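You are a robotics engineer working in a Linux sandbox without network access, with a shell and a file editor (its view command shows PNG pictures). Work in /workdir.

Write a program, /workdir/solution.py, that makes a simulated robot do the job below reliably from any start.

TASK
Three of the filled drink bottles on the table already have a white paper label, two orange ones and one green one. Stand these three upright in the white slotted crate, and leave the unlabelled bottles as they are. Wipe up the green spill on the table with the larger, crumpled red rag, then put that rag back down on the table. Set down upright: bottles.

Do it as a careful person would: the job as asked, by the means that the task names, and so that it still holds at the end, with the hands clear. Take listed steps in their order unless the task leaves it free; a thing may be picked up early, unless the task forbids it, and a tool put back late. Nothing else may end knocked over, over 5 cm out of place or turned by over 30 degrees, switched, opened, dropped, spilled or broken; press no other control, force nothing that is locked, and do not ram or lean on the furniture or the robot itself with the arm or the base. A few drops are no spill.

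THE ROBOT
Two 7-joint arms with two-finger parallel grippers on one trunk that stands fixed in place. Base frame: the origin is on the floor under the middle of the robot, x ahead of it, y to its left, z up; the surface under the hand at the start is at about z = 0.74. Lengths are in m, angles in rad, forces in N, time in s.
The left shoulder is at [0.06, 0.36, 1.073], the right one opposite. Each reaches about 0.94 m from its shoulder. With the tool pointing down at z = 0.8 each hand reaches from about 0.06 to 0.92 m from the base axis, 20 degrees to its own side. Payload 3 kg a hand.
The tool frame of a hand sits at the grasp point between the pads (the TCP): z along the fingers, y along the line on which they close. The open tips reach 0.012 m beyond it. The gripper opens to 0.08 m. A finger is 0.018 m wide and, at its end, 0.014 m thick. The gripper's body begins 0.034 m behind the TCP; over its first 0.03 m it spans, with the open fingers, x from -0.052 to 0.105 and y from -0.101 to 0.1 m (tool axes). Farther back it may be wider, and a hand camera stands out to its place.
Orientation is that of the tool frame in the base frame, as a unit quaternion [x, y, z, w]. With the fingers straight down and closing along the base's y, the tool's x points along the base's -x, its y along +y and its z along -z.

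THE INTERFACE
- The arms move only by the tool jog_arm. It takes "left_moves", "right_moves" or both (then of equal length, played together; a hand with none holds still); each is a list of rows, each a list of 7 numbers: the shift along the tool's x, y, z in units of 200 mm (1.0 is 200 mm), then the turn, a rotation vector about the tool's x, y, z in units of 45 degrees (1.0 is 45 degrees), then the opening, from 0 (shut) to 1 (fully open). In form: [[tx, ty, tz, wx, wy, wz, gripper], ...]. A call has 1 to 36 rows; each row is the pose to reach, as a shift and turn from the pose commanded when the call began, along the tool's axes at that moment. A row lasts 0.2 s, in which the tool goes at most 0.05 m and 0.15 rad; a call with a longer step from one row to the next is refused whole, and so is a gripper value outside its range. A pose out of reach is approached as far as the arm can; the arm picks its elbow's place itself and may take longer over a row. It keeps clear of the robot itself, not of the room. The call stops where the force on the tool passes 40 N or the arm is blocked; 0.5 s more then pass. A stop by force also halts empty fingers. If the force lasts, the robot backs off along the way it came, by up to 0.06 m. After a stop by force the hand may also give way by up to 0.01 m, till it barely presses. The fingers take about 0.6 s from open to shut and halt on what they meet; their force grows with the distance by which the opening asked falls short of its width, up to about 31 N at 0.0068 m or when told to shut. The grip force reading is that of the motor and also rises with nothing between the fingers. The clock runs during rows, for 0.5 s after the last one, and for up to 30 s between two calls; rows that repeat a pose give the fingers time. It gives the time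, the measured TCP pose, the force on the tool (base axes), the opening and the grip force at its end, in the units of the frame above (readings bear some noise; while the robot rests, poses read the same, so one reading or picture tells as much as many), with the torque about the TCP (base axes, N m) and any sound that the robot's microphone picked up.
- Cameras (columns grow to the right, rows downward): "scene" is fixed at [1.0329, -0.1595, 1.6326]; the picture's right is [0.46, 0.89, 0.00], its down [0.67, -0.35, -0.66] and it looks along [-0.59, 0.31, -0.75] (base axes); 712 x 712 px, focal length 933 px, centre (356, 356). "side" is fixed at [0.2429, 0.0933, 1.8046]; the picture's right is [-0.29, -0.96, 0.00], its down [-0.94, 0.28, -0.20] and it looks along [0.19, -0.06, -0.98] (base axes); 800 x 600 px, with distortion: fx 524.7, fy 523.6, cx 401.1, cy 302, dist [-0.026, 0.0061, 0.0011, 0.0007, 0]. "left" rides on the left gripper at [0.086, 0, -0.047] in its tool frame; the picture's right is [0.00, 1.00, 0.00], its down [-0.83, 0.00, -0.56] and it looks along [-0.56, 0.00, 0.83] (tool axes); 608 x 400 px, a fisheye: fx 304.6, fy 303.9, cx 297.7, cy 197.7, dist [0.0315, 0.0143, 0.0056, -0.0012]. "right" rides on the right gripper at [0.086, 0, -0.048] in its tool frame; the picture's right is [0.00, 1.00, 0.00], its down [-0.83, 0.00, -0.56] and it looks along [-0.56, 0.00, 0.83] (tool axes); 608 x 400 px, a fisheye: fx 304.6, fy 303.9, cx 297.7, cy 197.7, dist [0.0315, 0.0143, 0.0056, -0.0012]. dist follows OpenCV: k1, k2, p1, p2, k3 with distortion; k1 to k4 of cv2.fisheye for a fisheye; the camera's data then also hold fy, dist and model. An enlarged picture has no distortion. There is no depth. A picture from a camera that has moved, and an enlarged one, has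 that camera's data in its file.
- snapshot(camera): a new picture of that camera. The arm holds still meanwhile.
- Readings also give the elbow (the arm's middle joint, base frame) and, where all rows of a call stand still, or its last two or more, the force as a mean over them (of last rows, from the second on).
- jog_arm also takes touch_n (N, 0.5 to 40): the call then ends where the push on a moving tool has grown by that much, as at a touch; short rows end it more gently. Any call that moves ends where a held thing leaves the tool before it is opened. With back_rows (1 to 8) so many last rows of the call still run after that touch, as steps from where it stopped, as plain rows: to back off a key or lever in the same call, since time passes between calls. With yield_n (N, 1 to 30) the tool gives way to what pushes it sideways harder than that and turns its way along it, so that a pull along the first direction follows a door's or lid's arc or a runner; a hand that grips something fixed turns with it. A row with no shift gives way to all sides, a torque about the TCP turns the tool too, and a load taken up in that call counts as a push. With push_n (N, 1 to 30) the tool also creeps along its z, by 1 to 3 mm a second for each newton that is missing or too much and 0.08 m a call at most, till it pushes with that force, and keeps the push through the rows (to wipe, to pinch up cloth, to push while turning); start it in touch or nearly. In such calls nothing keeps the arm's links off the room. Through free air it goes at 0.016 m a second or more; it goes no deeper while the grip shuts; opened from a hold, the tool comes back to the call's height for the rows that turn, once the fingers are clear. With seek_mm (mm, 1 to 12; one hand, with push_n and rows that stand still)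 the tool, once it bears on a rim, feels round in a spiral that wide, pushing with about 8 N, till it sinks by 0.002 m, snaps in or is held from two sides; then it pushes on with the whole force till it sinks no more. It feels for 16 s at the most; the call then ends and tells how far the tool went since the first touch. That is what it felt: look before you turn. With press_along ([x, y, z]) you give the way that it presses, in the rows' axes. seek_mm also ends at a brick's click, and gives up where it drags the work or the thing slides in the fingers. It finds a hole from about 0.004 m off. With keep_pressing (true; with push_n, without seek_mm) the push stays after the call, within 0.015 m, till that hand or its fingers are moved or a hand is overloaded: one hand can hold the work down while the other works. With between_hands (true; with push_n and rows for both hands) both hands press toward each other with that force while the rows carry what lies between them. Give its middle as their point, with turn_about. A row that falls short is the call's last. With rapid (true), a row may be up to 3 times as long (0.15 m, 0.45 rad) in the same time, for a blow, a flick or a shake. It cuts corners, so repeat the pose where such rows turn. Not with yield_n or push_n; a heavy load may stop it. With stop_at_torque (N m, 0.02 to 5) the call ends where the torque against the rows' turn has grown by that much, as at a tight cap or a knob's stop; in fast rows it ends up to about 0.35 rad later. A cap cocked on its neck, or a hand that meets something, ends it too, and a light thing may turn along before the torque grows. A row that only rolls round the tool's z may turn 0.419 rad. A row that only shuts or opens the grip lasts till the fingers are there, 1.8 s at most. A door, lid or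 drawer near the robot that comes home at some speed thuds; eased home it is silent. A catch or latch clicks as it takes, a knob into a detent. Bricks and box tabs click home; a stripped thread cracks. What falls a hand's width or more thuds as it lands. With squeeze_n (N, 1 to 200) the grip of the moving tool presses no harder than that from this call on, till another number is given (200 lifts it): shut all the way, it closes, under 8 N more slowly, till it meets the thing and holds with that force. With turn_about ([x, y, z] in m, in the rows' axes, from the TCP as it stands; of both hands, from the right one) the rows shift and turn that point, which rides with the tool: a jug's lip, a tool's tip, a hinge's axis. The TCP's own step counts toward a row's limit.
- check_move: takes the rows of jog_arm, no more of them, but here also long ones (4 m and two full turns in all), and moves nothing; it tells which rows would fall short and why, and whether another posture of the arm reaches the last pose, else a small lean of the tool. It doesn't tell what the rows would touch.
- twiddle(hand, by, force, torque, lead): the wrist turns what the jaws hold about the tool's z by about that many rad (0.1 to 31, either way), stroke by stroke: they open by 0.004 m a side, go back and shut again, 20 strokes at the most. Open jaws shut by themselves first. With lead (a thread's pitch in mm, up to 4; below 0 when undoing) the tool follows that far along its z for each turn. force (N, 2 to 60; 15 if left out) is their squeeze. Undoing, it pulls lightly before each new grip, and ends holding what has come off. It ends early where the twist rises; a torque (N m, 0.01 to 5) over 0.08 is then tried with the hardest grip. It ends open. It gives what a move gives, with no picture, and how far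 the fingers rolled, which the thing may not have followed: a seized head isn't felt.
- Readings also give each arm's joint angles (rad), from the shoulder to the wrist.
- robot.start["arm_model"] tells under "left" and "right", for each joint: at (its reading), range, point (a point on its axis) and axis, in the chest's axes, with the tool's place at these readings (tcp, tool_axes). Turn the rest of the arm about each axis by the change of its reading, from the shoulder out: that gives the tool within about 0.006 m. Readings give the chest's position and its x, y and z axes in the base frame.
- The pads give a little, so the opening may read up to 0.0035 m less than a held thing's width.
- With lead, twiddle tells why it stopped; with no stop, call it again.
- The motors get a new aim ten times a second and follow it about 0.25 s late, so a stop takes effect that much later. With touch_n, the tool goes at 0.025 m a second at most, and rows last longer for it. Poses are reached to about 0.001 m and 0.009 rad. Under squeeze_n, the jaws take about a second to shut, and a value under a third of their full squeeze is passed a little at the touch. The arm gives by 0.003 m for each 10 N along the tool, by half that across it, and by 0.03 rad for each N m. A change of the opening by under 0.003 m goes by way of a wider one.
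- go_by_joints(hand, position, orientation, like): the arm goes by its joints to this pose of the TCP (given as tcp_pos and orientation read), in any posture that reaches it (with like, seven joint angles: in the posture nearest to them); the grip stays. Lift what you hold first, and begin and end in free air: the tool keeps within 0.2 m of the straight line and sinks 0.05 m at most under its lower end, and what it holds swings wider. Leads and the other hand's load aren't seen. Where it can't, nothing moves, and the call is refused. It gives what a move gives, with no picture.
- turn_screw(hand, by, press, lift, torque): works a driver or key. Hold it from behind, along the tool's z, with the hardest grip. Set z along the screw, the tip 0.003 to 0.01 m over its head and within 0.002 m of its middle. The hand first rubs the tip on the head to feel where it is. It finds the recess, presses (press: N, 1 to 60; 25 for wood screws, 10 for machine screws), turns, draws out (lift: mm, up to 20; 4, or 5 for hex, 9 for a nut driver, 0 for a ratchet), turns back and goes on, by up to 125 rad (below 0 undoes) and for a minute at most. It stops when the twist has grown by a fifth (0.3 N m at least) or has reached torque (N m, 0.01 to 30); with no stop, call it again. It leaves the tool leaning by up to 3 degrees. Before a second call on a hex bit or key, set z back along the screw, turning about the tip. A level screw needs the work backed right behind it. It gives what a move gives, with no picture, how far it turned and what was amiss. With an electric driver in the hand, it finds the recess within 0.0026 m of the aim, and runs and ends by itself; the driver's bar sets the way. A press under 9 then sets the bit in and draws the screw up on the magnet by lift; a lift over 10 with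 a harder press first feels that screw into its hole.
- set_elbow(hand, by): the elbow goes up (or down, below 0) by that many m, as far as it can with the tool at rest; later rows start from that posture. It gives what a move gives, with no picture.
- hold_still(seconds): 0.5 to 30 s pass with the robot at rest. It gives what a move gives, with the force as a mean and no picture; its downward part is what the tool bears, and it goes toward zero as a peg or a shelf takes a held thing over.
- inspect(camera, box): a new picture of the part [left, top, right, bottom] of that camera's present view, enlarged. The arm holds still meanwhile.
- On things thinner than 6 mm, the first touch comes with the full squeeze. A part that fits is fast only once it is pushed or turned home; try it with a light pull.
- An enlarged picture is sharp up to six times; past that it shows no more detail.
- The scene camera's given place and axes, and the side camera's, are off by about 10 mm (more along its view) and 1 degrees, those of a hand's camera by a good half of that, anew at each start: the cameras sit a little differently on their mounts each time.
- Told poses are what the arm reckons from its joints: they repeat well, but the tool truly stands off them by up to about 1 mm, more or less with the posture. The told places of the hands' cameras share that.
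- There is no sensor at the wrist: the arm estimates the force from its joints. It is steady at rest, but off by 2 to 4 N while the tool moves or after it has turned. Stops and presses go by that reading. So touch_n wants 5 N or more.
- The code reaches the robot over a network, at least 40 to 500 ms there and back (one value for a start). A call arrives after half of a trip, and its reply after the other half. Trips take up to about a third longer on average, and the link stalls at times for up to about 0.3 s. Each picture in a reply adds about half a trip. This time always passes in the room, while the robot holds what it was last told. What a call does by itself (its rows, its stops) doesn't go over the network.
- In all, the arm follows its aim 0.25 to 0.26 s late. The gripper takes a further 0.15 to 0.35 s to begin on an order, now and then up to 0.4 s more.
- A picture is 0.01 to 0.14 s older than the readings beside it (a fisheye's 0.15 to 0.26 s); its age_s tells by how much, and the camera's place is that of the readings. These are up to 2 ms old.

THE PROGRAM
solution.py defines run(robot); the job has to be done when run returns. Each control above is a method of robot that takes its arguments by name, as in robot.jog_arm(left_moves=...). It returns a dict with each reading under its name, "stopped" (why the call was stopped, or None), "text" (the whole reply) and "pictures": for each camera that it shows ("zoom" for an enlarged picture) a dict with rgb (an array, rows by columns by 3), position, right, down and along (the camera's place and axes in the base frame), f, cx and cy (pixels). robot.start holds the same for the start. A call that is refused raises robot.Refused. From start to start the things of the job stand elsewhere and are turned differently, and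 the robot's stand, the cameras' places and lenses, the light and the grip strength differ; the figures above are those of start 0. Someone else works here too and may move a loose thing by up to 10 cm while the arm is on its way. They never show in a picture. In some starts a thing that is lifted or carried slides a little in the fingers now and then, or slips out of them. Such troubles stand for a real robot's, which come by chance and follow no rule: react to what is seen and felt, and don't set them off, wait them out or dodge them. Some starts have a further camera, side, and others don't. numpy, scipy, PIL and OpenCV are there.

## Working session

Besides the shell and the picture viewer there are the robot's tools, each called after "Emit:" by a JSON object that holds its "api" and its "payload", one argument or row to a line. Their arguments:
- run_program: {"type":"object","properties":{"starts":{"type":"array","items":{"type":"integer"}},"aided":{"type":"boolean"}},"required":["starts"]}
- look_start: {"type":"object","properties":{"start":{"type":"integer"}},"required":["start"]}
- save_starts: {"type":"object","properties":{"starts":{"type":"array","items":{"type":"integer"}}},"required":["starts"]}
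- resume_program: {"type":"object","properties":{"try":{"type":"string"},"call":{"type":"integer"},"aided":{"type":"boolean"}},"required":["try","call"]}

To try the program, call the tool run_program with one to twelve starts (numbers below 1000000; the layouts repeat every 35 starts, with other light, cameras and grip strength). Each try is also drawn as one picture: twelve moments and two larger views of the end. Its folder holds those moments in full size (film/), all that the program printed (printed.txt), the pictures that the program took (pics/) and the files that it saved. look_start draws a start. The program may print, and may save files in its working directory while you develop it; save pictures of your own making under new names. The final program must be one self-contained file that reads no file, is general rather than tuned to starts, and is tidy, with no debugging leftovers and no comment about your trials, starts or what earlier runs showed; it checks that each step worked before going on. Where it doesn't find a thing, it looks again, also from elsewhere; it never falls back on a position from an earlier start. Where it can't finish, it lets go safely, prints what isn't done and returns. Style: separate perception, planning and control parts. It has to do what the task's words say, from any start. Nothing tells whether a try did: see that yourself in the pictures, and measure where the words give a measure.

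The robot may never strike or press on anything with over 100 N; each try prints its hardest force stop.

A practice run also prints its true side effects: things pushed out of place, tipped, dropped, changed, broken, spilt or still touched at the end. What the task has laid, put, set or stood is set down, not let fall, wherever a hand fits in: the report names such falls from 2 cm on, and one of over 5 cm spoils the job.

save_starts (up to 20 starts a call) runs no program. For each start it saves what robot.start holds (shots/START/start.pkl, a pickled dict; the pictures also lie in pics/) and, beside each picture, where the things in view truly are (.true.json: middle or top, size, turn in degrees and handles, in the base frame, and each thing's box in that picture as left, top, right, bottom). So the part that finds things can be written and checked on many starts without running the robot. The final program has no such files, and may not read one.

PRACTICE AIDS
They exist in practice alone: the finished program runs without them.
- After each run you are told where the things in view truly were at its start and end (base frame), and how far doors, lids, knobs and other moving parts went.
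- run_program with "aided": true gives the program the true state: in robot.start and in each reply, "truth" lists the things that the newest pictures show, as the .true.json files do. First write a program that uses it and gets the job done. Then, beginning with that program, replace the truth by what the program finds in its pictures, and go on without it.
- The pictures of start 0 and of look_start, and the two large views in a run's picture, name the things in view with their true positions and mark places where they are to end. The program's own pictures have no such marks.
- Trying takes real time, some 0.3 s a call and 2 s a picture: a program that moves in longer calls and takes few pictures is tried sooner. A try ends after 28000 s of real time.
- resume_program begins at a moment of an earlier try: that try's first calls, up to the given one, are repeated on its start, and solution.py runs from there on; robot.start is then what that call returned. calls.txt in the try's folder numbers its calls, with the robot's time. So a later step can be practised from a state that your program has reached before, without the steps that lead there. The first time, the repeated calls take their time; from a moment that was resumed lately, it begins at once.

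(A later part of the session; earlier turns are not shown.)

View /workdir/runs/007_start70/film.png

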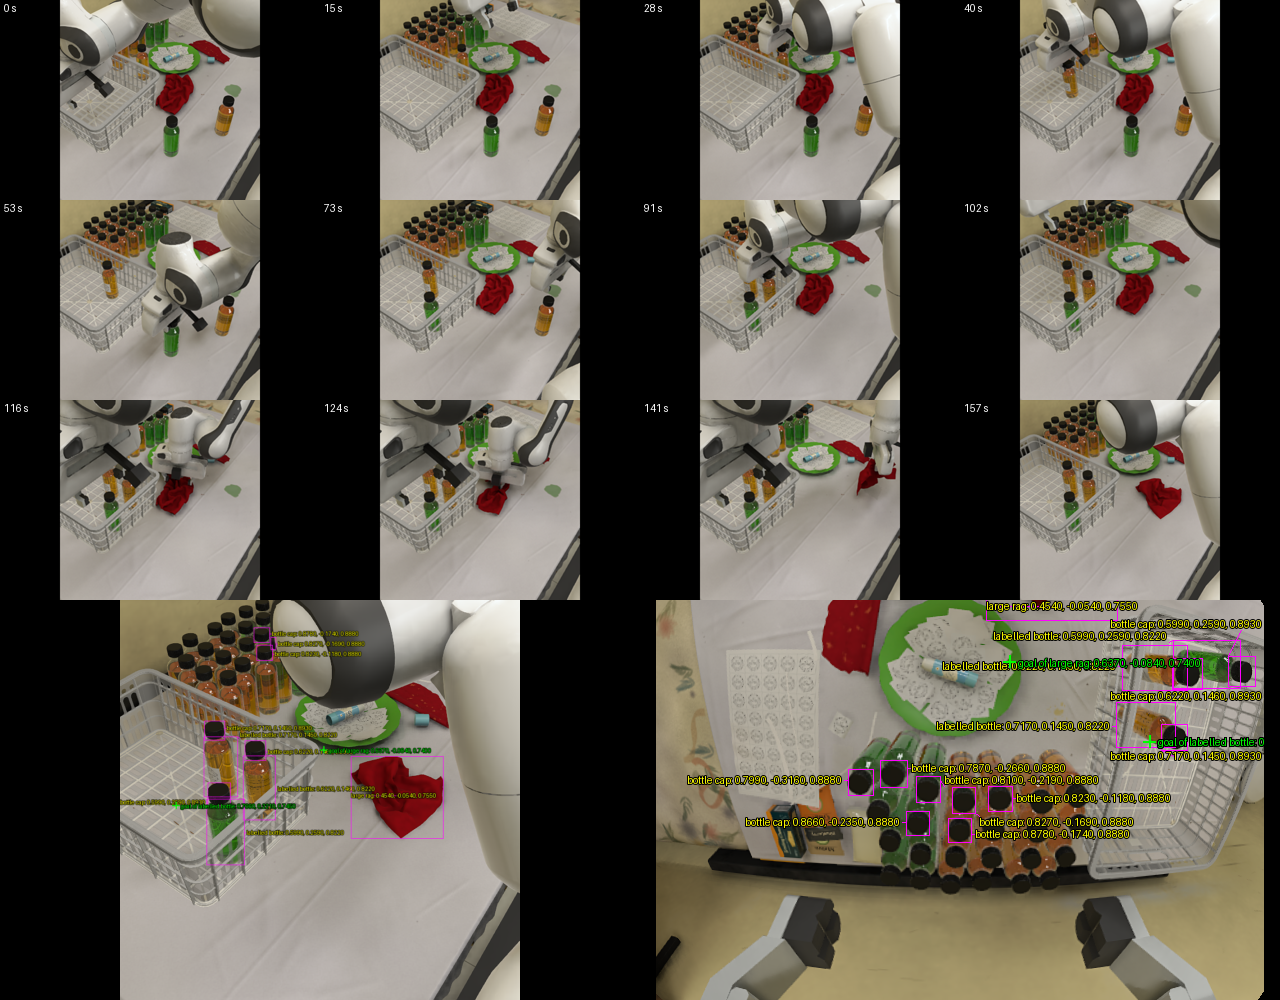

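Emit:
{"api": "run_program", "payload": {
  "starts": [106,107,108,109,115,118,120,121,131,134,135,138]
}}

```text
start 106: the program ran to its end; ended at 189 s after 102 calls; force stops 0; side effects: none; picture: runs/008_start106/film.png
truly, at the start (base frame, m): labelled bottle middle [0.45, 0.128, 0.817], turned 147.0 degrees; white crate top [0.766, 0.171, 0.745], turned -90.0 degrees; labelled bottle middle [0.389, 0.229, 0.817], turned -4.0 degrees; labelled bottle middle [0.671, -0.07, 0.817], turned 122.0 degrees; large rag middle [0.528, -0.06, 0.751], its own corners [[0.488, 0.037, 0.74], [0.545, -0.155, 0.74], [0.597, -0.135, 0.74], [0.542, 0.039, 0.74]], 43% lying open; white work table top [0.637, -0.134, 0.74], turned -90.0 degrees; bottle cap middle [0.45, 0.128, 0.888], turned 147.0 degrees; bottle cap middle [0.389, 0.229, 0.888], turned -4.0 degrees; bottle cap middle [0.671, -0.07, 0.888], turned 122.0 degrees; paper label middle [0.592, -0.192, 0.751], its own corners [[0.607, -0.215, 0.745], [0.615, -0.176, 0.748], [0.578, -0.17, 0.762], [0.568, -0.207, 0.753]], 100% lying open; paper label middle [0.59, -0.202, 0.751], its own corners [[0.566, -0.191, 0.761], [0.602, -0.176, 0.752], [0.616, -0.213, 0.746], [0.578, -0.227, 0.749]], 100% lying open; paper label middle [0.576, -0.225, 0.75], its own corners [[0.555, -0.242, 0.756], [0.56, -0.203, 0.756], [0.598, -0.207, 0.746], [0.593, -0.247, 0.745]], 100% lying open; paper label middle [0.631, -0.165, 0.75], its own corners [[0.658, -0.157, 0.75], [0.623, -0.139, 0.759], [0.604, -0.173, 0.751], [0.639, -0.191, 0.743]], 100% lying open; paper label middle [0.635, -0.175, 0.749], its own corners [[0.655, -0.156, 0.751], [0.654, -0.195, 0.744], [0.614, -0.194, 0.746], [0.616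, -0.155, 0.754]], 100% lying open; paper label middle [0.615, -0.213, 0.745], its own corners [[0.625, -0.239, 0.744], [0.641, -0.202, 0.744], [0.604, -0.187, 0.749], [0.589, -0.224, 0.748]], 100% lying open; paper label middle [0.587, -0.256, 0.748], its own corners [[0.566, -0.238, 0.753], [0.57, -0.278, 0.753], [0.609, -0.274, 0.746], [0.604, -0.234, 0.743]], 100% lying open
truly, at the end (base frame, m): labelled bottle middle [0.62, 0.21, 0.822], turned 148.0 degrees; white crate top [0.766, 0.171, 0.745], turned -90.0 degrees; labelled bottle middle [0.718, 0.134, 0.822], turned -2.0 degrees; labelled bottle middle [0.627, 0.097, 0.822], turned 121.0 degrees; large rag middle [0.457, -0.09, 0.752], its own corners [[0.543, -0.073, 0.74], [0.366, -0.056, 0.74], [0.376, -0.131, 0.74], [0.461, -0.103, 0.74]], 35% lying open; white work table top [0.637, -0.134, 0.74], turned -90.0 degrees; bottle cap middle [0.718, 0.134, 0.893], turned -2.0 degrees; bottle cap middle [0.62, 0.21, 0.893], turned 148.0 degrees; bottle cap middle [0.627, 0.097, 0.893], turned 121.0 degrees; bottle cap middle [0.823, -0.168, 0.888], turned -51.0 degrees; bottle cap middle [0.827, -0.219, 0.888], turned -17.0 degrees; bottle cap middle [0.81, -0.269, 0.888], turned 159.0 degrees; bottle cap middle [0.829, -0.105, 0.888], turned 80.0 degrees; bottle cap middle [0.787, -0.316, 0.888], turned 98.0 degrees; bottle cap middle [0.819, -0.051, 0.888], turned 25.0 degrees; bottle cap middle [0.877, -0.173, 0.888], turned 35.0 degrees

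start 107: the program ran to its end; ended at 180 s after 102 calls; force stops 0; side effects: none; picture: runs/008_start107/film.png
truly, at the start (base frame, m): labelled bottle middle [0.382, -0.007, 0.817], turned -128.0 degrees; white crate top [0.766, 0.221, 0.745], turned -90.0 degrees; labelled bottle middle [0.428, 0.242, 0.817], turned -148.0 degrees; labelled bottle middle [0.647, 0.014, 0.817], turned 93.0 degrees; large rag middle [0.528, -0.01, 0.751], its own corners [[0.488, 0.087, 0.74], [0.545, -0.105, 0.74], [0.597, -0.085, 0.74], [0.542, 0.089, 0.74]], 43% lying open; white work table top [0.637, -0.084, 0.74], turned -90.0 degrees; bottle cap middle [0.428, 0.242, 0.888], turned -148.0 degrees; bottle cap middle [0.787, -0.266, 0.888], turned 98.0 degrees; bottle cap middle [0.81, -0.219, 0.888], turned 159.0 degrees; bottle cap middle [0.827, -0.169, 0.888], turned -17.0 degrees; bottle cap middle [0.823, -0.118, 0.888], turned -51.0 degrees; bottle cap middle [0.799, -0.316, 0.888], turned -54.0 degrees; bottle cap middle [0.647, 0.014, 0.888], turned 93.0 degrees; bottle cap middle [0.829, -0.055, 0.888], turned 80.0 degrees; bottle cap middle [0.866, -0.235, 0.888], turned -129.0 degrees; bottle cap middle [0.878, -0.174, 0.888], turned -129.0 degrees
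truly, at the end (base frame, m): labelled bottle middle [0.569, 0.229, 0.822], turned -124.0 degrees; white crate top [0.754, 0.224, 0.745], turned -91.0 degrees; labelled bottle middle [0.617, 0.304, 0.822], turned -152.0 degrees; labelled bottle middle [0.656, 0.148, 0.822], turned 88.0 degrees; large rag middle [0.384, 0.014, 0.751], its own corners [[0.366, 0.054, 0.74], [0.338, -0.02, 0.741], [0.399, -0.057, 0.743], [0.467, 0.036, 0.74]], 42% lying open; white work table top [0.637, -0.084, 0.74], turned -90.0 degrees; bottle cap middle [0.656, 0.148, 0.893], turned 88.0 degrees; bottle cap middle [0.81, -0.219, 0.888], turned 159.0 degrees; bottle cap middle [0.787, -0.266, 0.888], turned 98.0 degrees; bottle cap middle [0.827, -0.169, 0.888], turned -17.0 degrees; bottle cap middle [0.569, 0.229, 0.893], turned -124.0 degrees; bottle cap middle [0.823, -0.118, 0.888], turned -51.0 degrees; bottle cap middle [0.617, 0.304, 0.893], turned -152.0 degrees; bottle cap middle [0.799, -0.316, 0.888], turned -54.0 degrees; bottle cap middle [0.866, -0.235, 0.888], turned -129.0 degrees; bottle cap middle [0.878, -0.174, 0.888], turned -129.0 degrees

start 108: the program ran to its end; ended at 259 s after 125 calls; force stops 1, the hardest at 40 N; side effects: none; picture: runs/008_start108/film.png
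truly, at the start (base frame, m): labelled bottle middle [0.415, 0.029, 0.817], turned -13.0 degrees; white crate top [0.766, 0.221, 0.745], turned -90.0 degrees; labelled bottle middle [0.246, 0.068, 0.817], turned -142.0 degrees; labelled bottle middle [0.681, -0.005, 0.817], turned -27.0 degrees; large rag middle [0.528, -0.01, 0.751], its own corners [[0.488, 0.087, 0.74], [0.545, -0.105, 0.74], [0.597, -0.085, 0.74], [0.542, 0.089, 0.74]], 43% lying open; white work table top [0.637, -0.084, 0.74], turned -90.0 degrees; paper label middle [0.576, -0.175, 0.75], its own corners [[0.555, -0.192, 0.756], [0.56, -0.153, 0.756], [0.598, -0.157, 0.746], [0.593, -0.197, 0.745]], 100% lying open; paper label middle [0.59, -0.152, 0.751], its own corners [[0.566, -0.141, 0.761], [0.602, -0.126, 0.752], [0.616, -0.163, 0.746], [0.578, -0.177, 0.749]], 100% lying open; bottle cap middle [0.681, -0.005, 0.888], turned -27.0 degrees; paper label middle [0.592, -0.142, 0.751], its own corners [[0.607, -0.165, 0.745], [0.615, -0.126, 0.748], [0.578, -0.12, 0.762], [0.568, -0.157, 0.753]], 100% lying open; paper label middle [0.587, -0.206, 0.748], its own corners [[0.566, -0.188, 0.753], [0.57, -0.228, 0.753], [0.609, -0.224, 0.746], [0.604, -0.184, 0.743]], 100% lying open; paper label middle [0.595, -0.219, 0.748], its own corners [[0.571, -0.204, 0.751], [0.581, -0.243, 0.753], [0.619, -0.233, 0.746], [0.609, -0.194, 0.745]], 100% lying open; paper label middle [0.604, -0.193, 0.745], its own corners [[0.616, -0.219, 0.744], [0.579, -0.205, 0.75], [0.593, -0.168, 0.746], [0.63, -0.182, 0.743]], 100% lying open; glue cap middle [0.511, -0.271, 0.753], turned -57.0 degrees; bottle cap middle [0.415, 0.029, 0.888], turned -13.0 degrees; paper label middle [0.603, -0.232, 0.749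], its own corners [[0.615, -0.207, 0.746], [0.578, -0.219, 0.752], [0.592, -0.256, 0.757], [0.628, -0.245, 0.746]], 100% lying open
truly, at the end (base frame, m): labelled bottle middle [0.622, 0.185, 0.822], turned -17.0 degrees; white crate top [0.766, 0.221, 0.745], turned -90.0 degrees; labelled bottle middle [0.621, 0.3, 0.822], turned -135.0 degrees; labelled bottle middle [0.715, 0.145, 0.822], turned -30.0 degrees; large rag middle [0.462, -0.034, 0.755], its own corners [[0.415, 0.017, 0.74], [0.46, -0.106, 0.741], [0.548, -0.078, 0.74], [0.536, -0.012, 0.74]], 32% lying open; white work table top [0.637, -0.084, 0.74], turned -90.0 degrees; bottle cap middle [0.715, 0.145, 0.893], turned -30.0 degrees; bottle cap middle [0.622, 0.185, 0.893], turned -17.0 degrees; bottle cap middle [0.81, -0.219, 0.888], turned 159.0 degrees; bottle cap middle [0.787, -0.266, 0.888], turned 98.0 degrees; bottle cap middle [0.827, -0.169, 0.888], turned -17.0 degrees; bottle cap middle [0.621, 0.3, 0.893], turned -135.0 degrees; bottle cap middle [0.823, -0.118, 0.888], turned -51.0 degrees; bottle cap middle [0.799, -0.316, 0.888], turned -54.0 degrees; bottle cap middle [0.866, -0.235, 0.888], turned -129.0 degrees; bottle cap middle [0.878, -0.174, 0.888], turned -129.0 degrees

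start 109: the program ran to its end; ended at 156 s after 93 calls; force stops 0; side effects: none; picture: runs/008_start109/film.png
truly, at the start (base frame, m): labelled bottle middle [0.36, 0.054, 0.817], turned 116.0 degrees; white crate top [0.766, 0.171, 0.745], turned -90.0 degrees; labelled bottle middle [0.452, 0.146, 0.817], turned -52.0 degrees; labelled bottle middle [0.672, -0.042, 0.817], turned 149.0 degrees; large rag middle [0.528, -0.06, 0.751], its own corners [[0.488, 0.037, 0.74], [0.545, -0.155, 0.74], [0.597, -0.135, 0.74], [0.542, 0.039, 0.74]], 43% lying open; white work table top [0.637, -0.134, 0.74], turned -90.0 degrees; bottle cap middle [0.452, 0.146, 0.888], turned -52.0 degrees; bottle cap middle [0.36, 0.054, 0.888], turned 116.0 degrees; glue cap middle [0.511, -0.321, 0.753], turned -57.0 degrees; paper label middle [0.576, -0.225, 0.75], its own corners [[0.555, -0.242, 0.756], [0.56, -0.203, 0.756], [0.598, -0.207, 0.746], [0.593, -0.247, 0.745]], 100% lying open; paper label middle [0.587, -0.256, 0.748], its own corners [[0.566, -0.238, 0.753], [0.57, -0.278, 0.753], [0.609, -0.274, 0.746], [0.604, -0.234, 0.743]], 100% lying open; bottle cap middle [0.672, -0.042, 0.888], turned 149.0 degrees; paper label middle [0.59, -0.202, 0.751], its own corners [[0.566, -0.191, 0.761], [0.602, -0.176, 0.752], [0.616, -0.213, 0.746], [0.578, -0.227, 0.749]], 100% lying open; paper label middle [0.592, -0.192, 0.751], its own corners [[0.607, -0.215, 0.745], [0.615, -0.176, 0.748], [0.578, -0.17, 0.762], [0.568, -0.207, 0.753]], 100% lying open; paper label middle [0.595, -0.269, 0.748], its own corners [[0.571, -0.254, 0.751], [0.581, -0.293, 0.753], [0.619, -0.283, 0.746], [0.609, -0.244, 0.745]], 100% lying open; paper label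 middle [0.603, -0.282, 0.749], its own corners [[0.615, -0.257, 0.746], [0.578, -0.269, 0.752], [0.592, -0.306, 0.757], [0.628, -0.295, 0.746]], 100% lying open
truly, at the end (base frame, m): labelled bottle middle [0.761, 0.211, 0.822], turned 120.0 degrees; white crate top [0.766, 0.171, 0.745], turned -90.0 degrees; labelled bottle middle [0.623, 0.213, 0.822], turned -39.0 degrees; labelled bottle middle [0.669, 0.097, 0.822], turned 159.0 degrees; large rag middle [0.454, -0.099, 0.752], its own corners [[0.502, -0.063, 0.743], [0.375, -0.06, 0.741], [0.362, -0.144, 0.74], [0.471, -0.173, 0.743]], 43% lying open; white work table top [0.637, -0.134, 0.74], turned -90.0 degrees; bottle cap middle [0.761, 0.211, 0.893], turned 120.0 degrees; bottle cap middle [0.623, 0.213, 0.893], turned -39.0 degrees; bottle cap middle [0.669, 0.097, 0.893], turned 159.0 degrees; bottle cap middle [0.823, -0.168, 0.888], turned -51.0 degrees; bottle cap middle [0.827, -0.219, 0.888], turned -17.0 degrees; bottle cap middle [0.81, -0.269, 0.888], turned 159.0 degrees; bottle cap middle [0.829, -0.105, 0.888], turned 80.0 degrees; bottle cap middle [0.787, -0.316, 0.888], turned 98.0 degrees; bottle cap middle [0.819, -0.051, 0.888], turned 25.0 degrees; bottle cap middle [0.877, -0.173, 0.888], turned 35.0 degrees

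start 115: the program ran to its end; ended at 185 s after 127 calls; force stops 0; side effects: none; picture: runs/008_start115/film.png
truly, at the start (base frame, m): labelled bottle middle [0.576, 0.234, 0.817], turned 89.0 degrees; white crate top [0.866, 0.171, 0.745], turned -90.0 degrees; labelled bottle middle [0.499, 0.207, 0.817], turned 73.0 degrees; labelled bottle middle [0.789, -0.058, 0.817], turned -34.0 degrees; large rag middle [0.628, -0.06, 0.751], its own corners [[0.588, 0.037, 0.74], [0.645, -0.155, 0.74], [0.697, -0.135, 0.74], [0.642, 0.039, 0.74]], 43% lying open; white work table top [0.737, -0.134, 0.74], turned -90.0 degrees; bottle cap middle [0.576, 0.234, 0.888], turned 89.0 degrees; bottle cap middle [0.499, 0.207, 0.888], turned 73.0 degrees; bottle cap middle [0.789, -0.058, 0.888], turned -34.0 degrees; glue cap middle [0.611, -0.321, 0.753], turned -57.0 degrees; paper label middle [0.676, -0.225, 0.75], its own corners [[0.655, -0.242, 0.756], [0.66, -0.203, 0.756], [0.698, -0.207, 0.746], [0.693, -0.247, 0.745]], 100% lying open; paper label middle [0.69, -0.202, 0.751], its own corners [[0.666, -0.191, 0.761], [0.702, -0.176, 0.752], [0.716, -0.213, 0.746], [0.678, -0.227, 0.749]], 100% lying open; paper label middle [0.692, -0.192, 0.751], its own corners [[0.707, -0.215, 0.745], [0.715, -0.176, 0.748], [0.678, -0.17, 0.762], [0.668, -0.207, 0.753]], 100% lying open; paper label middle [0.687, -0.256, 0.748], its own corners [[0.666, -0.238, 0.753], [0.67, -0.278, 0.753], [0.709, -0.274, 0.746], [0.704, -0.234, 0.743]], 100% lying open; paper label middle [0.695, -0.269, 0.748], its own corners [[0.671, -0.254, 0.751], [0.681, -0.293, 0.753], [0.719, -0.283, 0.746], [0.709, -0.244, 0.745]], 100% lying open; paper label middle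 [0.704, -0.243, 0.745], its own corners [[0.716, -0.269, 0.744], [0.679, -0.255, 0.75], [0.693, -0.218, 0.746], [0.73, -0.232, 0.743]], 100% lying open
truly, at the end (base frame, m): labelled bottle middle [0.576, 0.234, 0.817], turned 89.0 degrees; white crate top [0.866, 0.171, 0.745], turned -90.0 degrees; labelled bottle middle [0.72, 0.212, 0.822], turned 80.0 degrees; labelled bottle middle [0.721, 0.098, 0.822], turned -7.0 degrees; large rag middle [0.628, -0.06, 0.751], its own corners [[0.588, 0.037, 0.74], [0.645, -0.155, 0.74], [0.697, -0.135, 0.74], [0.642, 0.039, 0.74]], 43% lying open; white work table top [0.737, -0.134, 0.74], turned -90.0 degrees; bottle cap middle [0.721, 0.098, 0.893], turned -7.0 degrees; bottle cap middle [0.919, -0.051, 0.888], turned 25.0 degrees; bottle cap middle [0.929, -0.105, 0.888], turned 80.0 degrees; bottle cap middle [0.923, -0.168, 0.888], turned -51.0 degrees; bottle cap middle [0.927, -0.219, 0.888], turned -17.0 degrees; bottle cap middle [0.91, -0.269, 0.888], turned 159.0 degrees; bottle cap middle [0.972, -0.035, 0.888], turned -102.0 degrees; bottle cap middle [0.982, -0.103, 0.888], turned 51.0 degrees; paper label middle [0.731, -0.165, 0.75], its own corners [[0.758, -0.157, 0.75], [0.723, -0.139, 0.759], [0.704, -0.173, 0.751], [0.739, -0.191, 0.743]], 100% lying open; paper label middle [0.762, -0.162, 0.75], its own corners [[0.757, -0.135, 0.758], [0.734, -0.166, 0.749], [0.766, -0.189, 0.744], [0.79, -0.157, 0.752]], 100% lying open
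truly, parts that move: glue tip slides from -5 (shut) to 10 (open) mm: 0 at the start, 0 to 0 on the way, 0 at the end; twist knob turns from -360 (shut) to 720 (open) degrees: 0 at the start, 0 to 0 on the way, 0 at the end

start 118: the program ran to its end; ended at 154 s after 91 calls; force stops 0; side effects: none; picture: runs/008_start118/film.png
truly, at the start (base frame, m): labelled bottle middle [0.261, 0.175, 0.817], turned -15.0 degrees; white crate top [0.766, 0.171, 0.745], turned -90.0 degrees; labelled bottle middle [0.437, 0.134, 0.817], turned 149.0 degrees; labelled bottle middle [0.648, -0.046, 0.817], turned -108.0 degrees; large rag middle [0.528, -0.06, 0.751], its own corners [[0.488, 0.037, 0.74], [0.545, -0.155, 0.74], [0.597, -0.135, 0.74], [0.542, 0.039, 0.74]], 43% lying open; white work table top [0.637, -0.134, 0.74], turned -90.0 degrees; bottle cap middle [0.437, 0.134, 0.888], turned 149.0 degrees; bottle cap middle [0.648, -0.046, 0.888], turned -108.0 degrees; paper label middle [0.576, -0.225, 0.75], its own corners [[0.555, -0.242, 0.756], [0.56, -0.203, 0.756], [0.598, -0.207, 0.746], [0.593, -0.247, 0.745]], 100% lying open; paper label middle [0.59, -0.202, 0.751], its own corners [[0.566, -0.191, 0.761], [0.602, -0.176, 0.752], [0.616, -0.213, 0.746], [0.578, -0.227, 0.749]], 100% lying open; paper label middle [0.592, -0.192, 0.751], its own corners [[0.607, -0.215, 0.745], [0.615, -0.176, 0.748], [0.578, -0.17, 0.762], [0.568, -0.207, 0.753]], 100% lying open; paper label middle [0.587, -0.256, 0.748], its own corners [[0.566, -0.238, 0.753], [0.57, -0.278, 0.753], [0.609, -0.274, 0.746], [0.604, -0.234, 0.743]], 100% lying open; glue cap middle [0.511, -0.321, 0.753], turned -57.0 degrees; paper label middle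 [0.595, -0.269, 0.748], its own corners [[0.571, -0.254, 0.751], [0.581, -0.293, 0.753], [0.619, -0.283, 0.746], [0.609, -0.244, 0.745]], 100% lying open; paper label middle [0.604, -0.243, 0.745], its own corners [[0.616, -0.269, 0.744], [0.579, -0.255, 0.75], [0.593, -0.218, 0.746], [0.63, -0.232, 0.743]], 100% lying open; paper label middle [0.615, -0.213, 0.745], its own corners [[0.625, -0.239, 0.744], [0.641, -0.202, 0.744], [0.604, -0.187, 0.749], [0.589, -0.224, 0.748]], 100% lying open
truly, at the end (base frame, m): labelled bottle middle [0.762, 0.13, 0.822], turned -95.0 degrees; white crate top [0.766, 0.171, 0.745], turned -90.0 degrees; labelled bottle middle [0.625, 0.206, 0.822], turned 150.0 degrees; labelled bottle middle [0.672, 0.09, 0.822], turned -112.0 degrees; large rag middle [0.44, -0.066, 0.751], its own corners [[0.478, -0.04, 0.74], [0.36, -0.001, 0.741], [0.366, -0.06, 0.74], [0.445, -0.134, 0.74]], 40% lying open; white work table top [0.637, -0.134, 0.74], turned -90.0 degrees; bottle cap middle [0.625, 0.206, 0.893], turned 150.0 degrees; bottle cap middle [0.762, 0.13, 0.893], turned -95.0 degrees; bottle cap middle [0.672, 0.09, 0.893], turned -112.0 degrees; bottle cap middle [0.823, -0.168, 0.888], turned -51.0 degrees; bottle cap middle [0.827, -0.219, 0.888], turned -17.0 degrees; bottle cap middle [0.81, -0.269, 0.888], turned 159.0 degrees; bottle cap middle [0.829, -0.105, 0.888], turned 80.0 degrees; bottle cap middle [0.787, -0.316, 0.888], turned 98.0 degrees; bottle cap middle [0.819, -0.051, 0.888], turned 25.0 degrees; bottle cap middle [0.877, -0.173, 0.888], turned 35.0 degrees

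start 120: the program ran to its end; ended at 177 s after 95 calls; force stops 0; side effects: none; picture: runs/008_start120/film.png
truly, at the start (base frame, m): labelled bottle middle [0.36, 0.027, 0.817], turned -154.0 degrees; white crate top [0.766, 0.121, 0.745], turned -90.0 degrees; labelled bottle middle [0.347, 0.119, 0.817], turned 48.0 degrees; labelled bottle middle [0.665, -0.113, 0.817], turned 112.0 degrees; large rag middle [0.528, -0.11, 0.751], its own corners [[0.488, -0.013, 0.74], [0.545, -0.205, 0.74], [0.597, -0.185, 0.74], [0.542, -0.011, 0.74]], 43% lying open; white work table top [0.637, -0.184, 0.74], turned -90.0 degrees; bottle cap middle [0.665, -0.113, 0.888], turned 112.0 degrees; bottle cap middle [0.787, -0.366, 0.888], turned 98.0 degrees; glue stick middle [0.657, -0.297, 0.756], turned -18.0 degrees; bottle cap middle [0.81, -0.319, 0.888], turned 159.0 degrees; glue tip middle [0.654, -0.305, 0.756], slid to 0.0 (shut -0.005, open 0.01); paper label middle [0.59, -0.252, 0.751], its own corners [[0.566, -0.241, 0.761], [0.602, -0.226, 0.752], [0.615, -0.263, 0.746], [0.578, -0.277, 0.749]], 100% lying open; paper label middle [0.576, -0.275, 0.75], its own corners [[0.555, -0.292, 0.756], [0.56, -0.253, 0.756], [0.598, -0.257, 0.746], [0.593, -0.297, 0.745]], 100% lying open; paper label middle [0.592, -0.242, 0.751], its own corners [[0.607, -0.265, 0.745], [0.615, -0.226, 0.748], [0.578, -0.22, 0.762], [0.568, -0.257, 0.753]], 100% lying open; twist knob middle [0.672, -0.255, 0.756], turned to 0.0 degrees (shut -360.0, open 720.0); paper label middle [0.617, -0.269, 0.746], its own corners [[0.595, -0.287, 0.746], [0.635, -0.291, 0.744], [0.639, -0.251, 0.745], [0.599, -0.248, 0.749]], 100% lying open
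truly, at the end (base frame, m): labelled bottle middle [0.623, 0.162, 0.822], turned -156.0 degrees; white crate top [0.766, 0.121, 0.745], turned -90.0 degrees; labelled bottle middle [0.716, 0.082, 0.822], turned 51.0 degrees; labelled bottle middle [0.62, 0.042, 0.822], turned 110.0 degrees; large rag middle [0.43, -0.09, 0.751], its own corners [[0.394, -0.056, 0.742], [0.455, -0.17, 0.74], [0.488, -0.16, 0.74], [0.425, -0.043, 0.741]], 40% lying open; white work table top [0.637, -0.184, 0.74], turned -90.0 degrees; bottle cap middle [0.623, 0.162, 0.893], turned -156.0 degrees; bottle cap middle [0.716, 0.082, 0.893], turned 51.0 degrees; bottle cap middle [0.823, -0.218, 0.888], turned -51.0 degrees; bottle cap middle [0.829, -0.155, 0.888], turned 80.0 degrees; bottle cap middle [0.819, -0.101, 0.888], turned 25.0 degrees; bottle cap middle [0.62, 0.042, 0.893], turned 110.0 degrees; bottle cap middle [0.827, -0.269, 0.888], turned -17.0 degrees; bottle cap middle [0.81, -0.319, 0.888], turned 159.0 degrees; bottle cap middle [0.877, -0.223, 0.888], turned 35.0 degrees; bottle cap middle [0.882, -0.153, 0.888], turned 51.0 degrees
truly, parts that move: glue tip slides from -5 (shut) to 10 (open) mm: 0 at the start, 0 to 0 on the way, 0 at the end; twist knob turns from -360 (shut) to 720 (open) degrees: 0 at the start, 0 to 0 on the way, 0 at the end

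start 121: the program ran to its end; ended at 700 s after 426 calls; force stops 0; side effects: none; picture: runs/008_start121/film.png
truly, at the start (base frame, m): labelled bottle middle [0.522, 0.198, 0.817], turned -169.0 degrees; white crate top [0.866, 0.121, 0.745], turned -90.0 degrees; labelled bottle middle [0.452, 0.23, 0.817], turned -98.0 degrees; labelled bottle middle [0.822, -0.107, 0.817], turned -46.0 degrees; large rag middle [0.628, -0.11, 0.751], its own corners [[0.588, -0.013, 0.74], [0.645, -0.205, 0.74], [0.697, -0.185, 0.74], [0.642, -0.011, 0.74]], 43% lying open; white work table top [0.737, -0.184, 0.74], turned -90.0 degrees; bottle cap middle [0.452, 0.23, 0.888], turned -98.0 degrees; bottle cap middle [0.522, 0.198, 0.888], turned -169.0 degrees; glue cap middle [0.611, -0.371, 0.753], turned -57.0 degrees; paper label middle [0.676, -0.275, 0.75], its own corners [[0.655, -0.292, 0.756], [0.66, -0.253, 0.756], [0.698, -0.257, 0.746], [0.693, -0.297, 0.745]], 100% lying open; paper label middle [0.687, -0.306, 0.748], its own corners [[0.666, -0.288, 0.753], [0.67, -0.328, 0.753], [0.709, -0.324, 0.746], [0.704, -0.284, 0.743]], 100% lying open; paper label middle [0.695, -0.319, 0.748], its own corners [[0.671, -0.304, 0.751], [0.681, -0.343, 0.753], [0.719, -0.333, 0.746], [0.709, -0.294, 0.745]], 100% lying open; paper label middle [0.69, -0.252, 0.751], its own corners [[0.666, -0.241, 0.761], [0.702, -0.226, 0.752], [0.715, -0.263, 0.746], [0.678, -0.277, 0.749]], 100% lying open; paper label middle [0.703, -0.332, 0.749], its own corners [[0.715, -0.307, 0.746], [0.678, -0.319, 0.752], [0.692, -0.356, 0.757], [0.728, -0.345, 0.746]], 100% lying open; paper label middle [0.692, -0.242, 0.751], its own corners [[0.707, -0.265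, 0.745], [0.715, -0.226, 0.748], [0.678, -0.22, 0.762], [0.668, -0.257, 0.753]], 100% lying open; paper label middle [0.706, -0.338, 0.748], its own corners [[0.733, -0.344, 0.744], [0.712, -0.31, 0.743], [0.679, -0.331, 0.751], [0.701, -0.365, 0.753]], 100% lying open
truly, at the end (base frame, m): labelled bottle middle [0.722, 0.16, 0.822], turned -166.0 degrees; white crate top [0.866, 0.121, 0.745], turned -90.0 degrees; labelled bottle middle [0.439, 0.232, 0.817], turned -98.0 degrees; labelled bottle middle [0.731, 0.046, 0.822], turned -48.0 degrees; large rag middle [0.628, -0.11, 0.751], its own corners [[0.588, -0.013, 0.74], [0.645, -0.205, 0.74], [0.697, -0.185, 0.74], [0.642, -0.011, 0.74]], 43% lying open; white work table top [0.737, -0.184, 0.74], turned -90.0 degrees; bottle cap middle [0.439, 0.232, 0.888], turned -98.0 degrees; bottle cap middle [0.722, 0.16, 0.893], turned -166.0 degrees; bottle cap middle [0.731, 0.046, 0.893], turned -48.0 degrees; glue cap middle [0.611, -0.371, 0.753], turned -57.0 degrees

start 131: the program ran to its end; ended at 527 s after 264 calls; force stops 7, the hardest at 40 N; side effects: none; picture: runs/008_start131/film.png
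truly, at the start (base frame, m): labelled bottle middle [0.418, -0.048, 0.817], turned -93.0 degrees; white crate top [0.866, 0.171, 0.745], turned -90.0 degrees; labelled bottle middle [0.367, 0.129, 0.817], turned 66.0 degrees; labelled bottle middle [0.811, -0.054, 0.817], turned 42.0 degrees; large rag middle [0.628, -0.06, 0.751], its own corners [[0.588, 0.037, 0.74], [0.645, -0.155, 0.74], [0.697, -0.135, 0.74], [0.642, 0.039, 0.74]], 43% lying open; white work table top [0.737, -0.134, 0.74], turned -90.0 degrees; bottle cap middle [0.367, 0.129, 0.888], turned 66.0 degrees; paper label middle [0.676, -0.225, 0.75], its own corners [[0.655, -0.242, 0.756], [0.66, -0.203, 0.756], [0.698, -0.207, 0.746], [0.693, -0.247, 0.745]], 100% lying open; paper label middle [0.69, -0.202, 0.751], its own corners [[0.666, -0.191, 0.761], [0.702, -0.176, 0.752], [0.716, -0.213, 0.746], [0.678, -0.227, 0.749]], 100% lying open; paper label middle [0.687, -0.256, 0.748], its own corners [[0.666, -0.238, 0.753], [0.67, -0.278, 0.753], [0.709, -0.274, 0.746], [0.704, -0.234, 0.743]], 100% lying open; paper label middle [0.692, -0.192, 0.751], its own corners [[0.707, -0.215, 0.745], [0.715, -0.176, 0.748], [0.678, -0.17, 0.762], [0.668, -0.207, 0.753]], 100% lying open; paper label middle [0.695, -0.269, 0.748], its own corners [[0.671, -0.254, 0.751], [0.681, -0.293, 0.753], [0.719, -0.283, 0.746], [0.709, -0.244, 0.745]], 100% lying open; paper label middle [0.703, -0.282, 0.749], its own corners [[0.715, -0.257, 0.746], [0.678, -0.269, 0.752], [0.692, -0.306, 0.757], [0.728, -0.295, 0.746]], 100% lying open; paper label middle [0.704, -0.243, 0.745], its own corners [[0.716, -0.269, 0.744], [0.679, -0.255, 0.75], [0.693, -0.218, 0.746], [0.73, -0.232, 0.743]], 100% lying open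; glue cap middle [0.611, -0.321, 0.753], turned -57.0 degrees; paper label middle [0.717, -0.219, 0.746], its own corners [[0.695, -0.237, 0.746], [0.735, -0.241, 0.744], [0.739, -0.201, 0.745], [0.699, -0.198, 0.749]], 100% lying open
truly, at the end (base frame, m): labelled bottle middle [0.722, 0.21, 0.822], turned -87.0 degrees; white crate top [0.866, 0.171, 0.745], turned -90.0 degrees; labelled bottle middle [0.819, 0.169, 0.822], turned -107.0 degrees; labelled bottle middle [0.729, 0.095, 0.822], turned 54.0 degrees; large rag middle [0.553, -0.066, 0.754], its own corners [[0.612, 0.006, 0.74], [0.598, -0.105, 0.756], [0.443, -0.156, 0.75], [0.568, -0.035, 0.753]], 33% lying open; white work table top [0.737, -0.134, 0.74], turned -90.0 degrees; bottle cap middle [0.722, 0.21, 0.893], turned -87.0 degrees; bottle cap middle [0.729, 0.095, 0.893], turned 54.0 degrees; bottle cap middle [0.819, 0.169, 0.893], turned -107.0 degrees; bottle cap middle [0.923, -0.168, 0.888], turned -51.0 degrees; bottle cap middle [0.91, -0.269, 0.888], turned 159.0 degrees; bottle cap middle [0.927, -0.219, 0.888], turned -17.0 degrees; bottle cap middle [0.887, -0.316, 0.888], turned 98.0 degrees; bottle cap middle [0.929, -0.105, 0.888], turned 80.0 degrees; bottle cap middle [0.919, -0.051, 0.888], turned 25.0 degrees; bottle cap middle [0.899, -0.366, 0.888], turned -54.0 degrees
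truly, parts that move: twist knob turns from -360 (shut) to 720 (open) degrees: 0 at the start, 0 to 0 on the way, 0 at the end

start 134: the program ran to its end; ended at 261 s after 127 calls; force stops 0; side effects: none; picture: runs/008_start134/film.png
truly, at the start (base frame, m): labelled bottle middle [0.459, 0.025, 0.817], turned 3.0 degrees; white crate top [0.866, 0.221, 0.745], turned -90.0 degrees; labelled bottle middle [0.366, 0.321, 0.817], turned 51.0 degrees; labelled bottle middle [0.838, -0.025, 0.817], turned -131.0 degrees; large rag middle [0.628, -0.01, 0.751], its own corners [[0.588, 0.087, 0.74], [0.645, -0.105, 0.74], [0.697, -0.085, 0.74], [0.642, 0.089, 0.74]], 43% lying open; white work table top [0.737, -0.084, 0.74], turned -90.0 degrees; paper label middle [0.676, -0.175, 0.75], its own corners [[0.655, -0.192, 0.756], [0.66, -0.153, 0.756], [0.698, -0.157, 0.746], [0.693, -0.197, 0.745]], 100% lying open; paper label middle [0.687, -0.206, 0.748], its own corners [[0.666, -0.188, 0.753], [0.67, -0.228, 0.753], [0.709, -0.224, 0.746], [0.704, -0.184, 0.743]], 100% lying open; paper label middle [0.69, -0.152, 0.751], its own corners [[0.666, -0.141, 0.761], [0.702, -0.126, 0.752], [0.716, -0.163, 0.746], [0.678, -0.177, 0.749]], 100% lying open; paper label middle [0.695, -0.219, 0.748], its own corners [[0.671, -0.204, 0.751], [0.681, -0.243, 0.753], [0.719, -0.233, 0.746], [0.709, -0.194, 0.745]], 100% lying open; paper label middle [0.692, -0.142, 0.751], its own corners [[0.707, -0.165, 0.745], [0.715, -0.126, 0.748], [0.678, -0.12, 0.762], [0.668, -0.157, 0.753]], 100% lying open; paper label middle [0.703, -0.232, 0.749], its own corners [[0.715, -0.207, 0.746], [0.678, -0.219, 0.752], [0.692, -0.256, 0.757], [0.728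, -0.245, 0.746]], 100% lying open; paper label middle [0.704, -0.193, 0.745], its own corners [[0.716, -0.219, 0.744], [0.679, -0.205, 0.75], [0.693, -0.168, 0.746], [0.73, -0.182, 0.743]], 100% lying open; paper label middle [0.706, -0.238, 0.748], its own corners [[0.733, -0.244, 0.744], [0.712, -0.21, 0.743], [0.679, -0.231, 0.751], [0.701, -0.265, 0.753]], 100% lying open; paper label middle [0.717, -0.169, 0.746], its own corners [[0.695, -0.187, 0.746], [0.735, -0.191, 0.744], [0.739, -0.151, 0.745], [0.699, -0.148, 0.749]], 100% lying open; glue tip middle [0.754, -0.205, 0.756], slid to 0.0 (shut -0.005, open 0.01)
truly, at the end (base frame, m): labelled bottle middle [0.729, 0.259, 0.822], turned 4.0 degrees; white crate top [0.866, 0.221, 0.745], turned -90.0 degrees; labelled bottle middle [0.816, 0.3, 0.822], turned -66.0 degrees; labelled bottle middle [0.771, 0.145, 0.822], turned -136.0 degrees; large rag middle [0.555, -0.03, 0.755], its own corners [[0.548, -0.013, 0.74], [0.538, -0.096, 0.744], [0.619, -0.079, 0.74], [0.567, -0.001, 0.744]], 34% lying open; white work table top [0.737, -0.084, 0.74], turned -90.0 degrees; bottle cap middle [0.771, 0.145, 0.893], turned -136.0 degrees; bottle cap middle [0.729, 0.259, 0.893], turned 4.0 degrees; bottle cap middle [0.816, 0.3, 0.893], turned -66.0 degrees; bottle cap middle [0.887, -0.266, 0.888], turned 98.0 degrees; bottle cap middle [0.91, -0.219, 0.888], turned 159.0 degrees; bottle cap middle [0.927, -0.169, 0.888], turned -17.0 degrees; bottle cap middle [0.923, -0.118, 0.888], turned -51.0 degrees; bottle cap middle [0.899, -0.316, 0.888], turned -54.0 degrees; bottle cap middle [0.929, -0.055, 0.888], turned 80.0 degrees; bottle cap middle [0.966, -0.235, 0.888], turned -129.0 degrees
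truly, parts that move: glue tip slides from -5 (shut) to 10 (open) mm: 0 at the start, 0 to 0 on the way, 0 at the end

start 135: the program ran to its end; ended at 235 s after 125 calls; force stops 0; side effects: none; picture: runs/008_start135/film.png
truly, at the start (base frame, m): labelled bottle middle [0.439, -0.065, 0.817], turned 131.0 degrees; white crate top [0.866, 0.222, 0.745], turned -90.0 degrees; labelled bottle middle [0.549, 0.389, 0.817], turned -169.0 degrees; labelled bottle middle [0.762, 0.017, 0.817], turned 85.0 degrees; large rag middle [0.628, -0.01, 0.751], its own corners [[0.588, 0.087, 0.74], [0.645, -0.105, 0.74], [0.697, -0.085, 0.74], [0.642, 0.089, 0.74]], 43% lying open; white work table top [0.738, -0.083, 0.74], turned -90.0 degrees; bottle cap middle [0.549, 0.389, 0.888], turned -169.0 degrees; bottle cap middle [0.439, -0.065, 0.888], turned 131.0 degrees; bottle cap middle [0.762, 0.017, 0.888], turned 86.0 degrees; slotted crate middle [0.866, 0.222, 0.812], turned -90.0 degrees; paper label middle [0.676, -0.175, 0.75], its own corners [[0.655, -0.192, 0.756], [0.66, -0.152, 0.756], [0.698, -0.157, 0.746], [0.693, -0.197, 0.745]], 100% lying open; glue cap middle [0.611, -0.271, 0.753], turned -56.0 degrees; paper label middle [0.69, -0.151, 0.751], its own corners [[0.666, -0.141, 0.761], [0.702, -0.126, 0.752], [0.716, -0.162, 0.746], [0.678, -0.177, 0.749]], 100% lying open; paper label middle [0.692, -0.141, 0.751], its own corners [[0.707, -0.165, 0.745], [0.715, -0.126, 0.748], [0.678, -0.119, 0.762], [0.668, -0.157, 0.753]], 100% lying open; paper label middle [0.687, -0.206, 0.748], its own corners [[0.666, -0.188, 0.753], [0.67, -0.228, 0.753], [0.709, -0.223, 0.746], [0.704, -0.184, 0.743]], 100% lying open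; paper label middle [0.695, -0.218, 0.748], its own corners [[0.671, -0.204, 0.751], [0.681, -0.242, 0.753], [0.719, -0.233, 0.746], [0.709, -0.194, 0.745]], 100% lying open
truly, at the end (base frame, m): labelled bottle middle [0.724, 0.143, 0.822], turned 132.0 degrees; white crate top [0.866, 0.221, 0.745], turned -90.0 degrees; labelled bottle middle [0.728, 0.301, 0.822], turned -162.0 degrees; labelled bottle middle [0.823, 0.185, 0.822], turned 68.0 degrees; large rag middle [0.558, 0.007, 0.753], its own corners [[0.564, 0.036, 0.754], [0.508, -0.093, 0.74], [0.631, -0.071, 0.74], [0.612, 0.045, 0.746]], 42% lying open; white work table top [0.738, -0.083, 0.74], turned -90.0 degrees; bottle cap middle [0.724, 0.143, 0.893], turned 132.0 degrees; bottle cap middle [0.823, 0.185, 0.893], turned 68.0 degrees; bottle cap middle [0.728, 0.301, 0.893], turned -162.0 degrees; bottle cap middle [0.887, -0.266, 0.888], turned 98.0 degrees; bottle cap middle [0.91, -0.219, 0.888], turned 159.0 degrees; bottle cap middle [0.927, -0.169, 0.888], turned -17.0 degrees; bottle cap middle [0.923, -0.118, 0.888], turned -51.0 degrees; bottle cap middle [0.899, -0.316, 0.888], turned -54.0 degrees; bottle cap middle [0.929, -0.055, 0.888], turned 80.0 degrees; bottle cap middle [0.966, -0.235, 0.888], turned -129.0 degrees
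truly, parts that move: twist knob turns from -360 (shut) to 720 (open) degrees: 0 at the start, 0 to 0 on the way, 0 at the end

start 138: the program ran to its end; ended at 237 s after 130 calls; force stops 1, the hardest at 40 N; side effects: none; picture: runs/008_start138/film.png
truly, at the start (base frame, m): labelled bottle middle [0.341, 0.077, 0.817], turned -79.0 degrees; white crate top [0.816, 0.072, 0.745], turned -90.0 degrees; labelled bottle middle [0.519, 0.062, 0.817], turned -15.0 degrees; labelled bottle middle [0.715, -0.168, 0.817], turned 136.0 degrees; large rag middle [0.578, -0.16, 0.751], its own corners [[0.538, -0.063, 0.74], [0.595, -0.255, 0.74], [0.647, -0.235, 0.74], [0.592, -0.061, 0.74]], 43% lying open; white work table top [0.688, -0.233, 0.74], turned -90.0 degrees; bottle cap middle [0.519, 0.062, 0.888], turned -15.0 degrees; glue cap middle [0.561, -0.421, 0.753], turned -56.0 degrees; paper label middle [0.626, -0.325, 0.75], its own corners [[0.605, -0.342, 0.756], [0.61, -0.302, 0.756], [0.648, -0.307, 0.746], [0.643, -0.347, 0.745]], 100% lying open; paper label middle [0.64, -0.301, 0.751], its own corners [[0.616, -0.291, 0.761], [0.652, -0.276, 0.752], [0.666, -0.312, 0.746], [0.628, -0.327, 0.749]], 100% lying open; paper label middle [0.637, -0.356, 0.748], its own corners [[0.616, -0.338, 0.753], [0.62, -0.378, 0.753], [0.659, -0.373, 0.746], [0.654, -0.334, 0.743]], 100% lying open; paper label middle [0.642, -0.291, 0.751], its own corners [[0.657, -0.315, 0.745], [0.665, -0.276, 0.748], [0.628, -0.269, 0.762], [0.618, -0.307, 0.753]], 100% lying open; bottle cap middle [0.715, -0.168, 0.888], turned 136.0 degrees; paper label middle [0.645, -0.368, 0.748], its own corners [[0.621, -0.354, 0.751], [0.631,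 -0.392, 0.753], [0.669, -0.383, 0.746], [0.659, -0.344, 0.745]], 100% lying open; bottle cap middle [0.341, 0.077, 0.888], turned -79.0 degrees; paper label middle [0.654, -0.343, 0.745], its own corners [[0.666, -0.369, 0.744], [0.629, -0.355, 0.75], [0.643, -0.317, 0.746], [0.68, -0.332, 0.743]], 100% lying open
truly, at the end (base frame, m): labelled bottle middle [0.768, 0.034, 0.822], turned -89.0 degrees; white crate top [0.816, 0.072, 0.745], turned -90.0 degrees; labelled bottle middle [0.679, 0.109, 0.822], turned -19.0 degrees; labelled bottle middle [0.679, -0.005, 0.822], turned 134.0 degrees; large rag middle [0.514, -0.179, 0.756], its own corners [[0.435, -0.177, 0.74], [0.509, -0.243, 0.74], [0.57, -0.218, 0.742], [0.535, -0.161, 0.74]], 23% lying open; white work table top [0.688, -0.233, 0.74], turned -90.0 degrees; bottle cap middle [0.679, 0.109, 0.893], turned -19.0 degrees; bottle cap middle [0.768, 0.034, 0.893], turned -89.0 degrees; bottle cap middle [0.679, -0.005, 0.893], turned 134.0 degrees; bottle cap middle [0.869, -0.15, 0.888], turned 25.0 degrees; bottle cap middle [0.879, -0.205, 0.888], turned 80.0 degrees; bottle cap middle [0.873, -0.268, 0.888], turned -51.0 degrees; bottle cap middle [0.877, -0.319, 0.888], turned -17.0 degrees; bottle cap middle [0.922, -0.135, 0.888], turned -102.0 degrees; bottle cap middle [0.932, -0.203, 0.888], turned 51.0 degrees; bottle cap middle [0.927, -0.272, 0.888], turned 35.0 degrees
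```

```bash
cd /workdir; for d in runs/008_*; do echo == $d; grep -v '^#' $d/printed.txt | sed 's/  */ /g' | cut -c1-170 | uniq -c | grep -v '^ *[0-9]* *$'; done
```

```text
== runs/008_start106
      1 The job is done.
== runs/008_start107
      1 The job is done.
== runs/008_start108
      1 Looking again: the wiping was cut short (stopped in row 23 (right hand): the force on the tool passed its limit at 40 N (the readings are from after the stop); the comman
      1 The job is done.
== runs/008_start109
      1 The job is done.
== runs/008_start115
      1 Looking again: no further labelled bottle (orange) is seen.
      3 Looking again: row 1 steps farther than a row can; nothing moved.
      9 Looking again: a hand did not get where it was sent.
      1 Not done: stand the labelled bottles in the crate; wipe up the spill; put the rag back on the table.
== runs/008_start118
      1 The job is done.
== runs/008_start120
      1 The job is done.
== runs/008_start121
     14 Looking again: found no way to reach into the crate.
      1 Not done: stand the labelled bottles in the crate; wipe up the spill; put the rag back on the table.
== runs/008_start131
      1 Looking again: the wiping was cut short (stopped in row 16 (right hand): the force on the tool passed its limit at 40 N (the readings are from after the stop); the comman
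      1 Looking again: the wiping was cut short (stopped in row 13 (right hand): the force on the tool passed its limit at 40 N (the readings are from after the stop); the comman
      1 Looking again: the wiping was cut short (stopped in row 12 (right hand): the force on the tool passed its limit at 40 N (the readings are from after the stop); the comman
      1 Looking again: the wiping was cut short (stopped in row 3 (right hand): the force on the tool passed its limit at 40 N (the readings are from after the stop); the command
      1 Looking again: the wiping was cut short (stopped in row 2 (right hand): the force on the tool passed its limit at 40 N (the readings are from after the stop); the command
      1 The job is done.
== runs/008_start134
      1 Looking again: found no way to reach into the crate.
      1 The job is done.
== runs/008_start135
      1 The job is done.
== runs/008_start138
      1 Looking again: the wiping was cut short (stopped in row 21 (right hand): the force on the tool passed its limit at 40 N (the readings are from after the stop); the comman
      1 The job is done.
```

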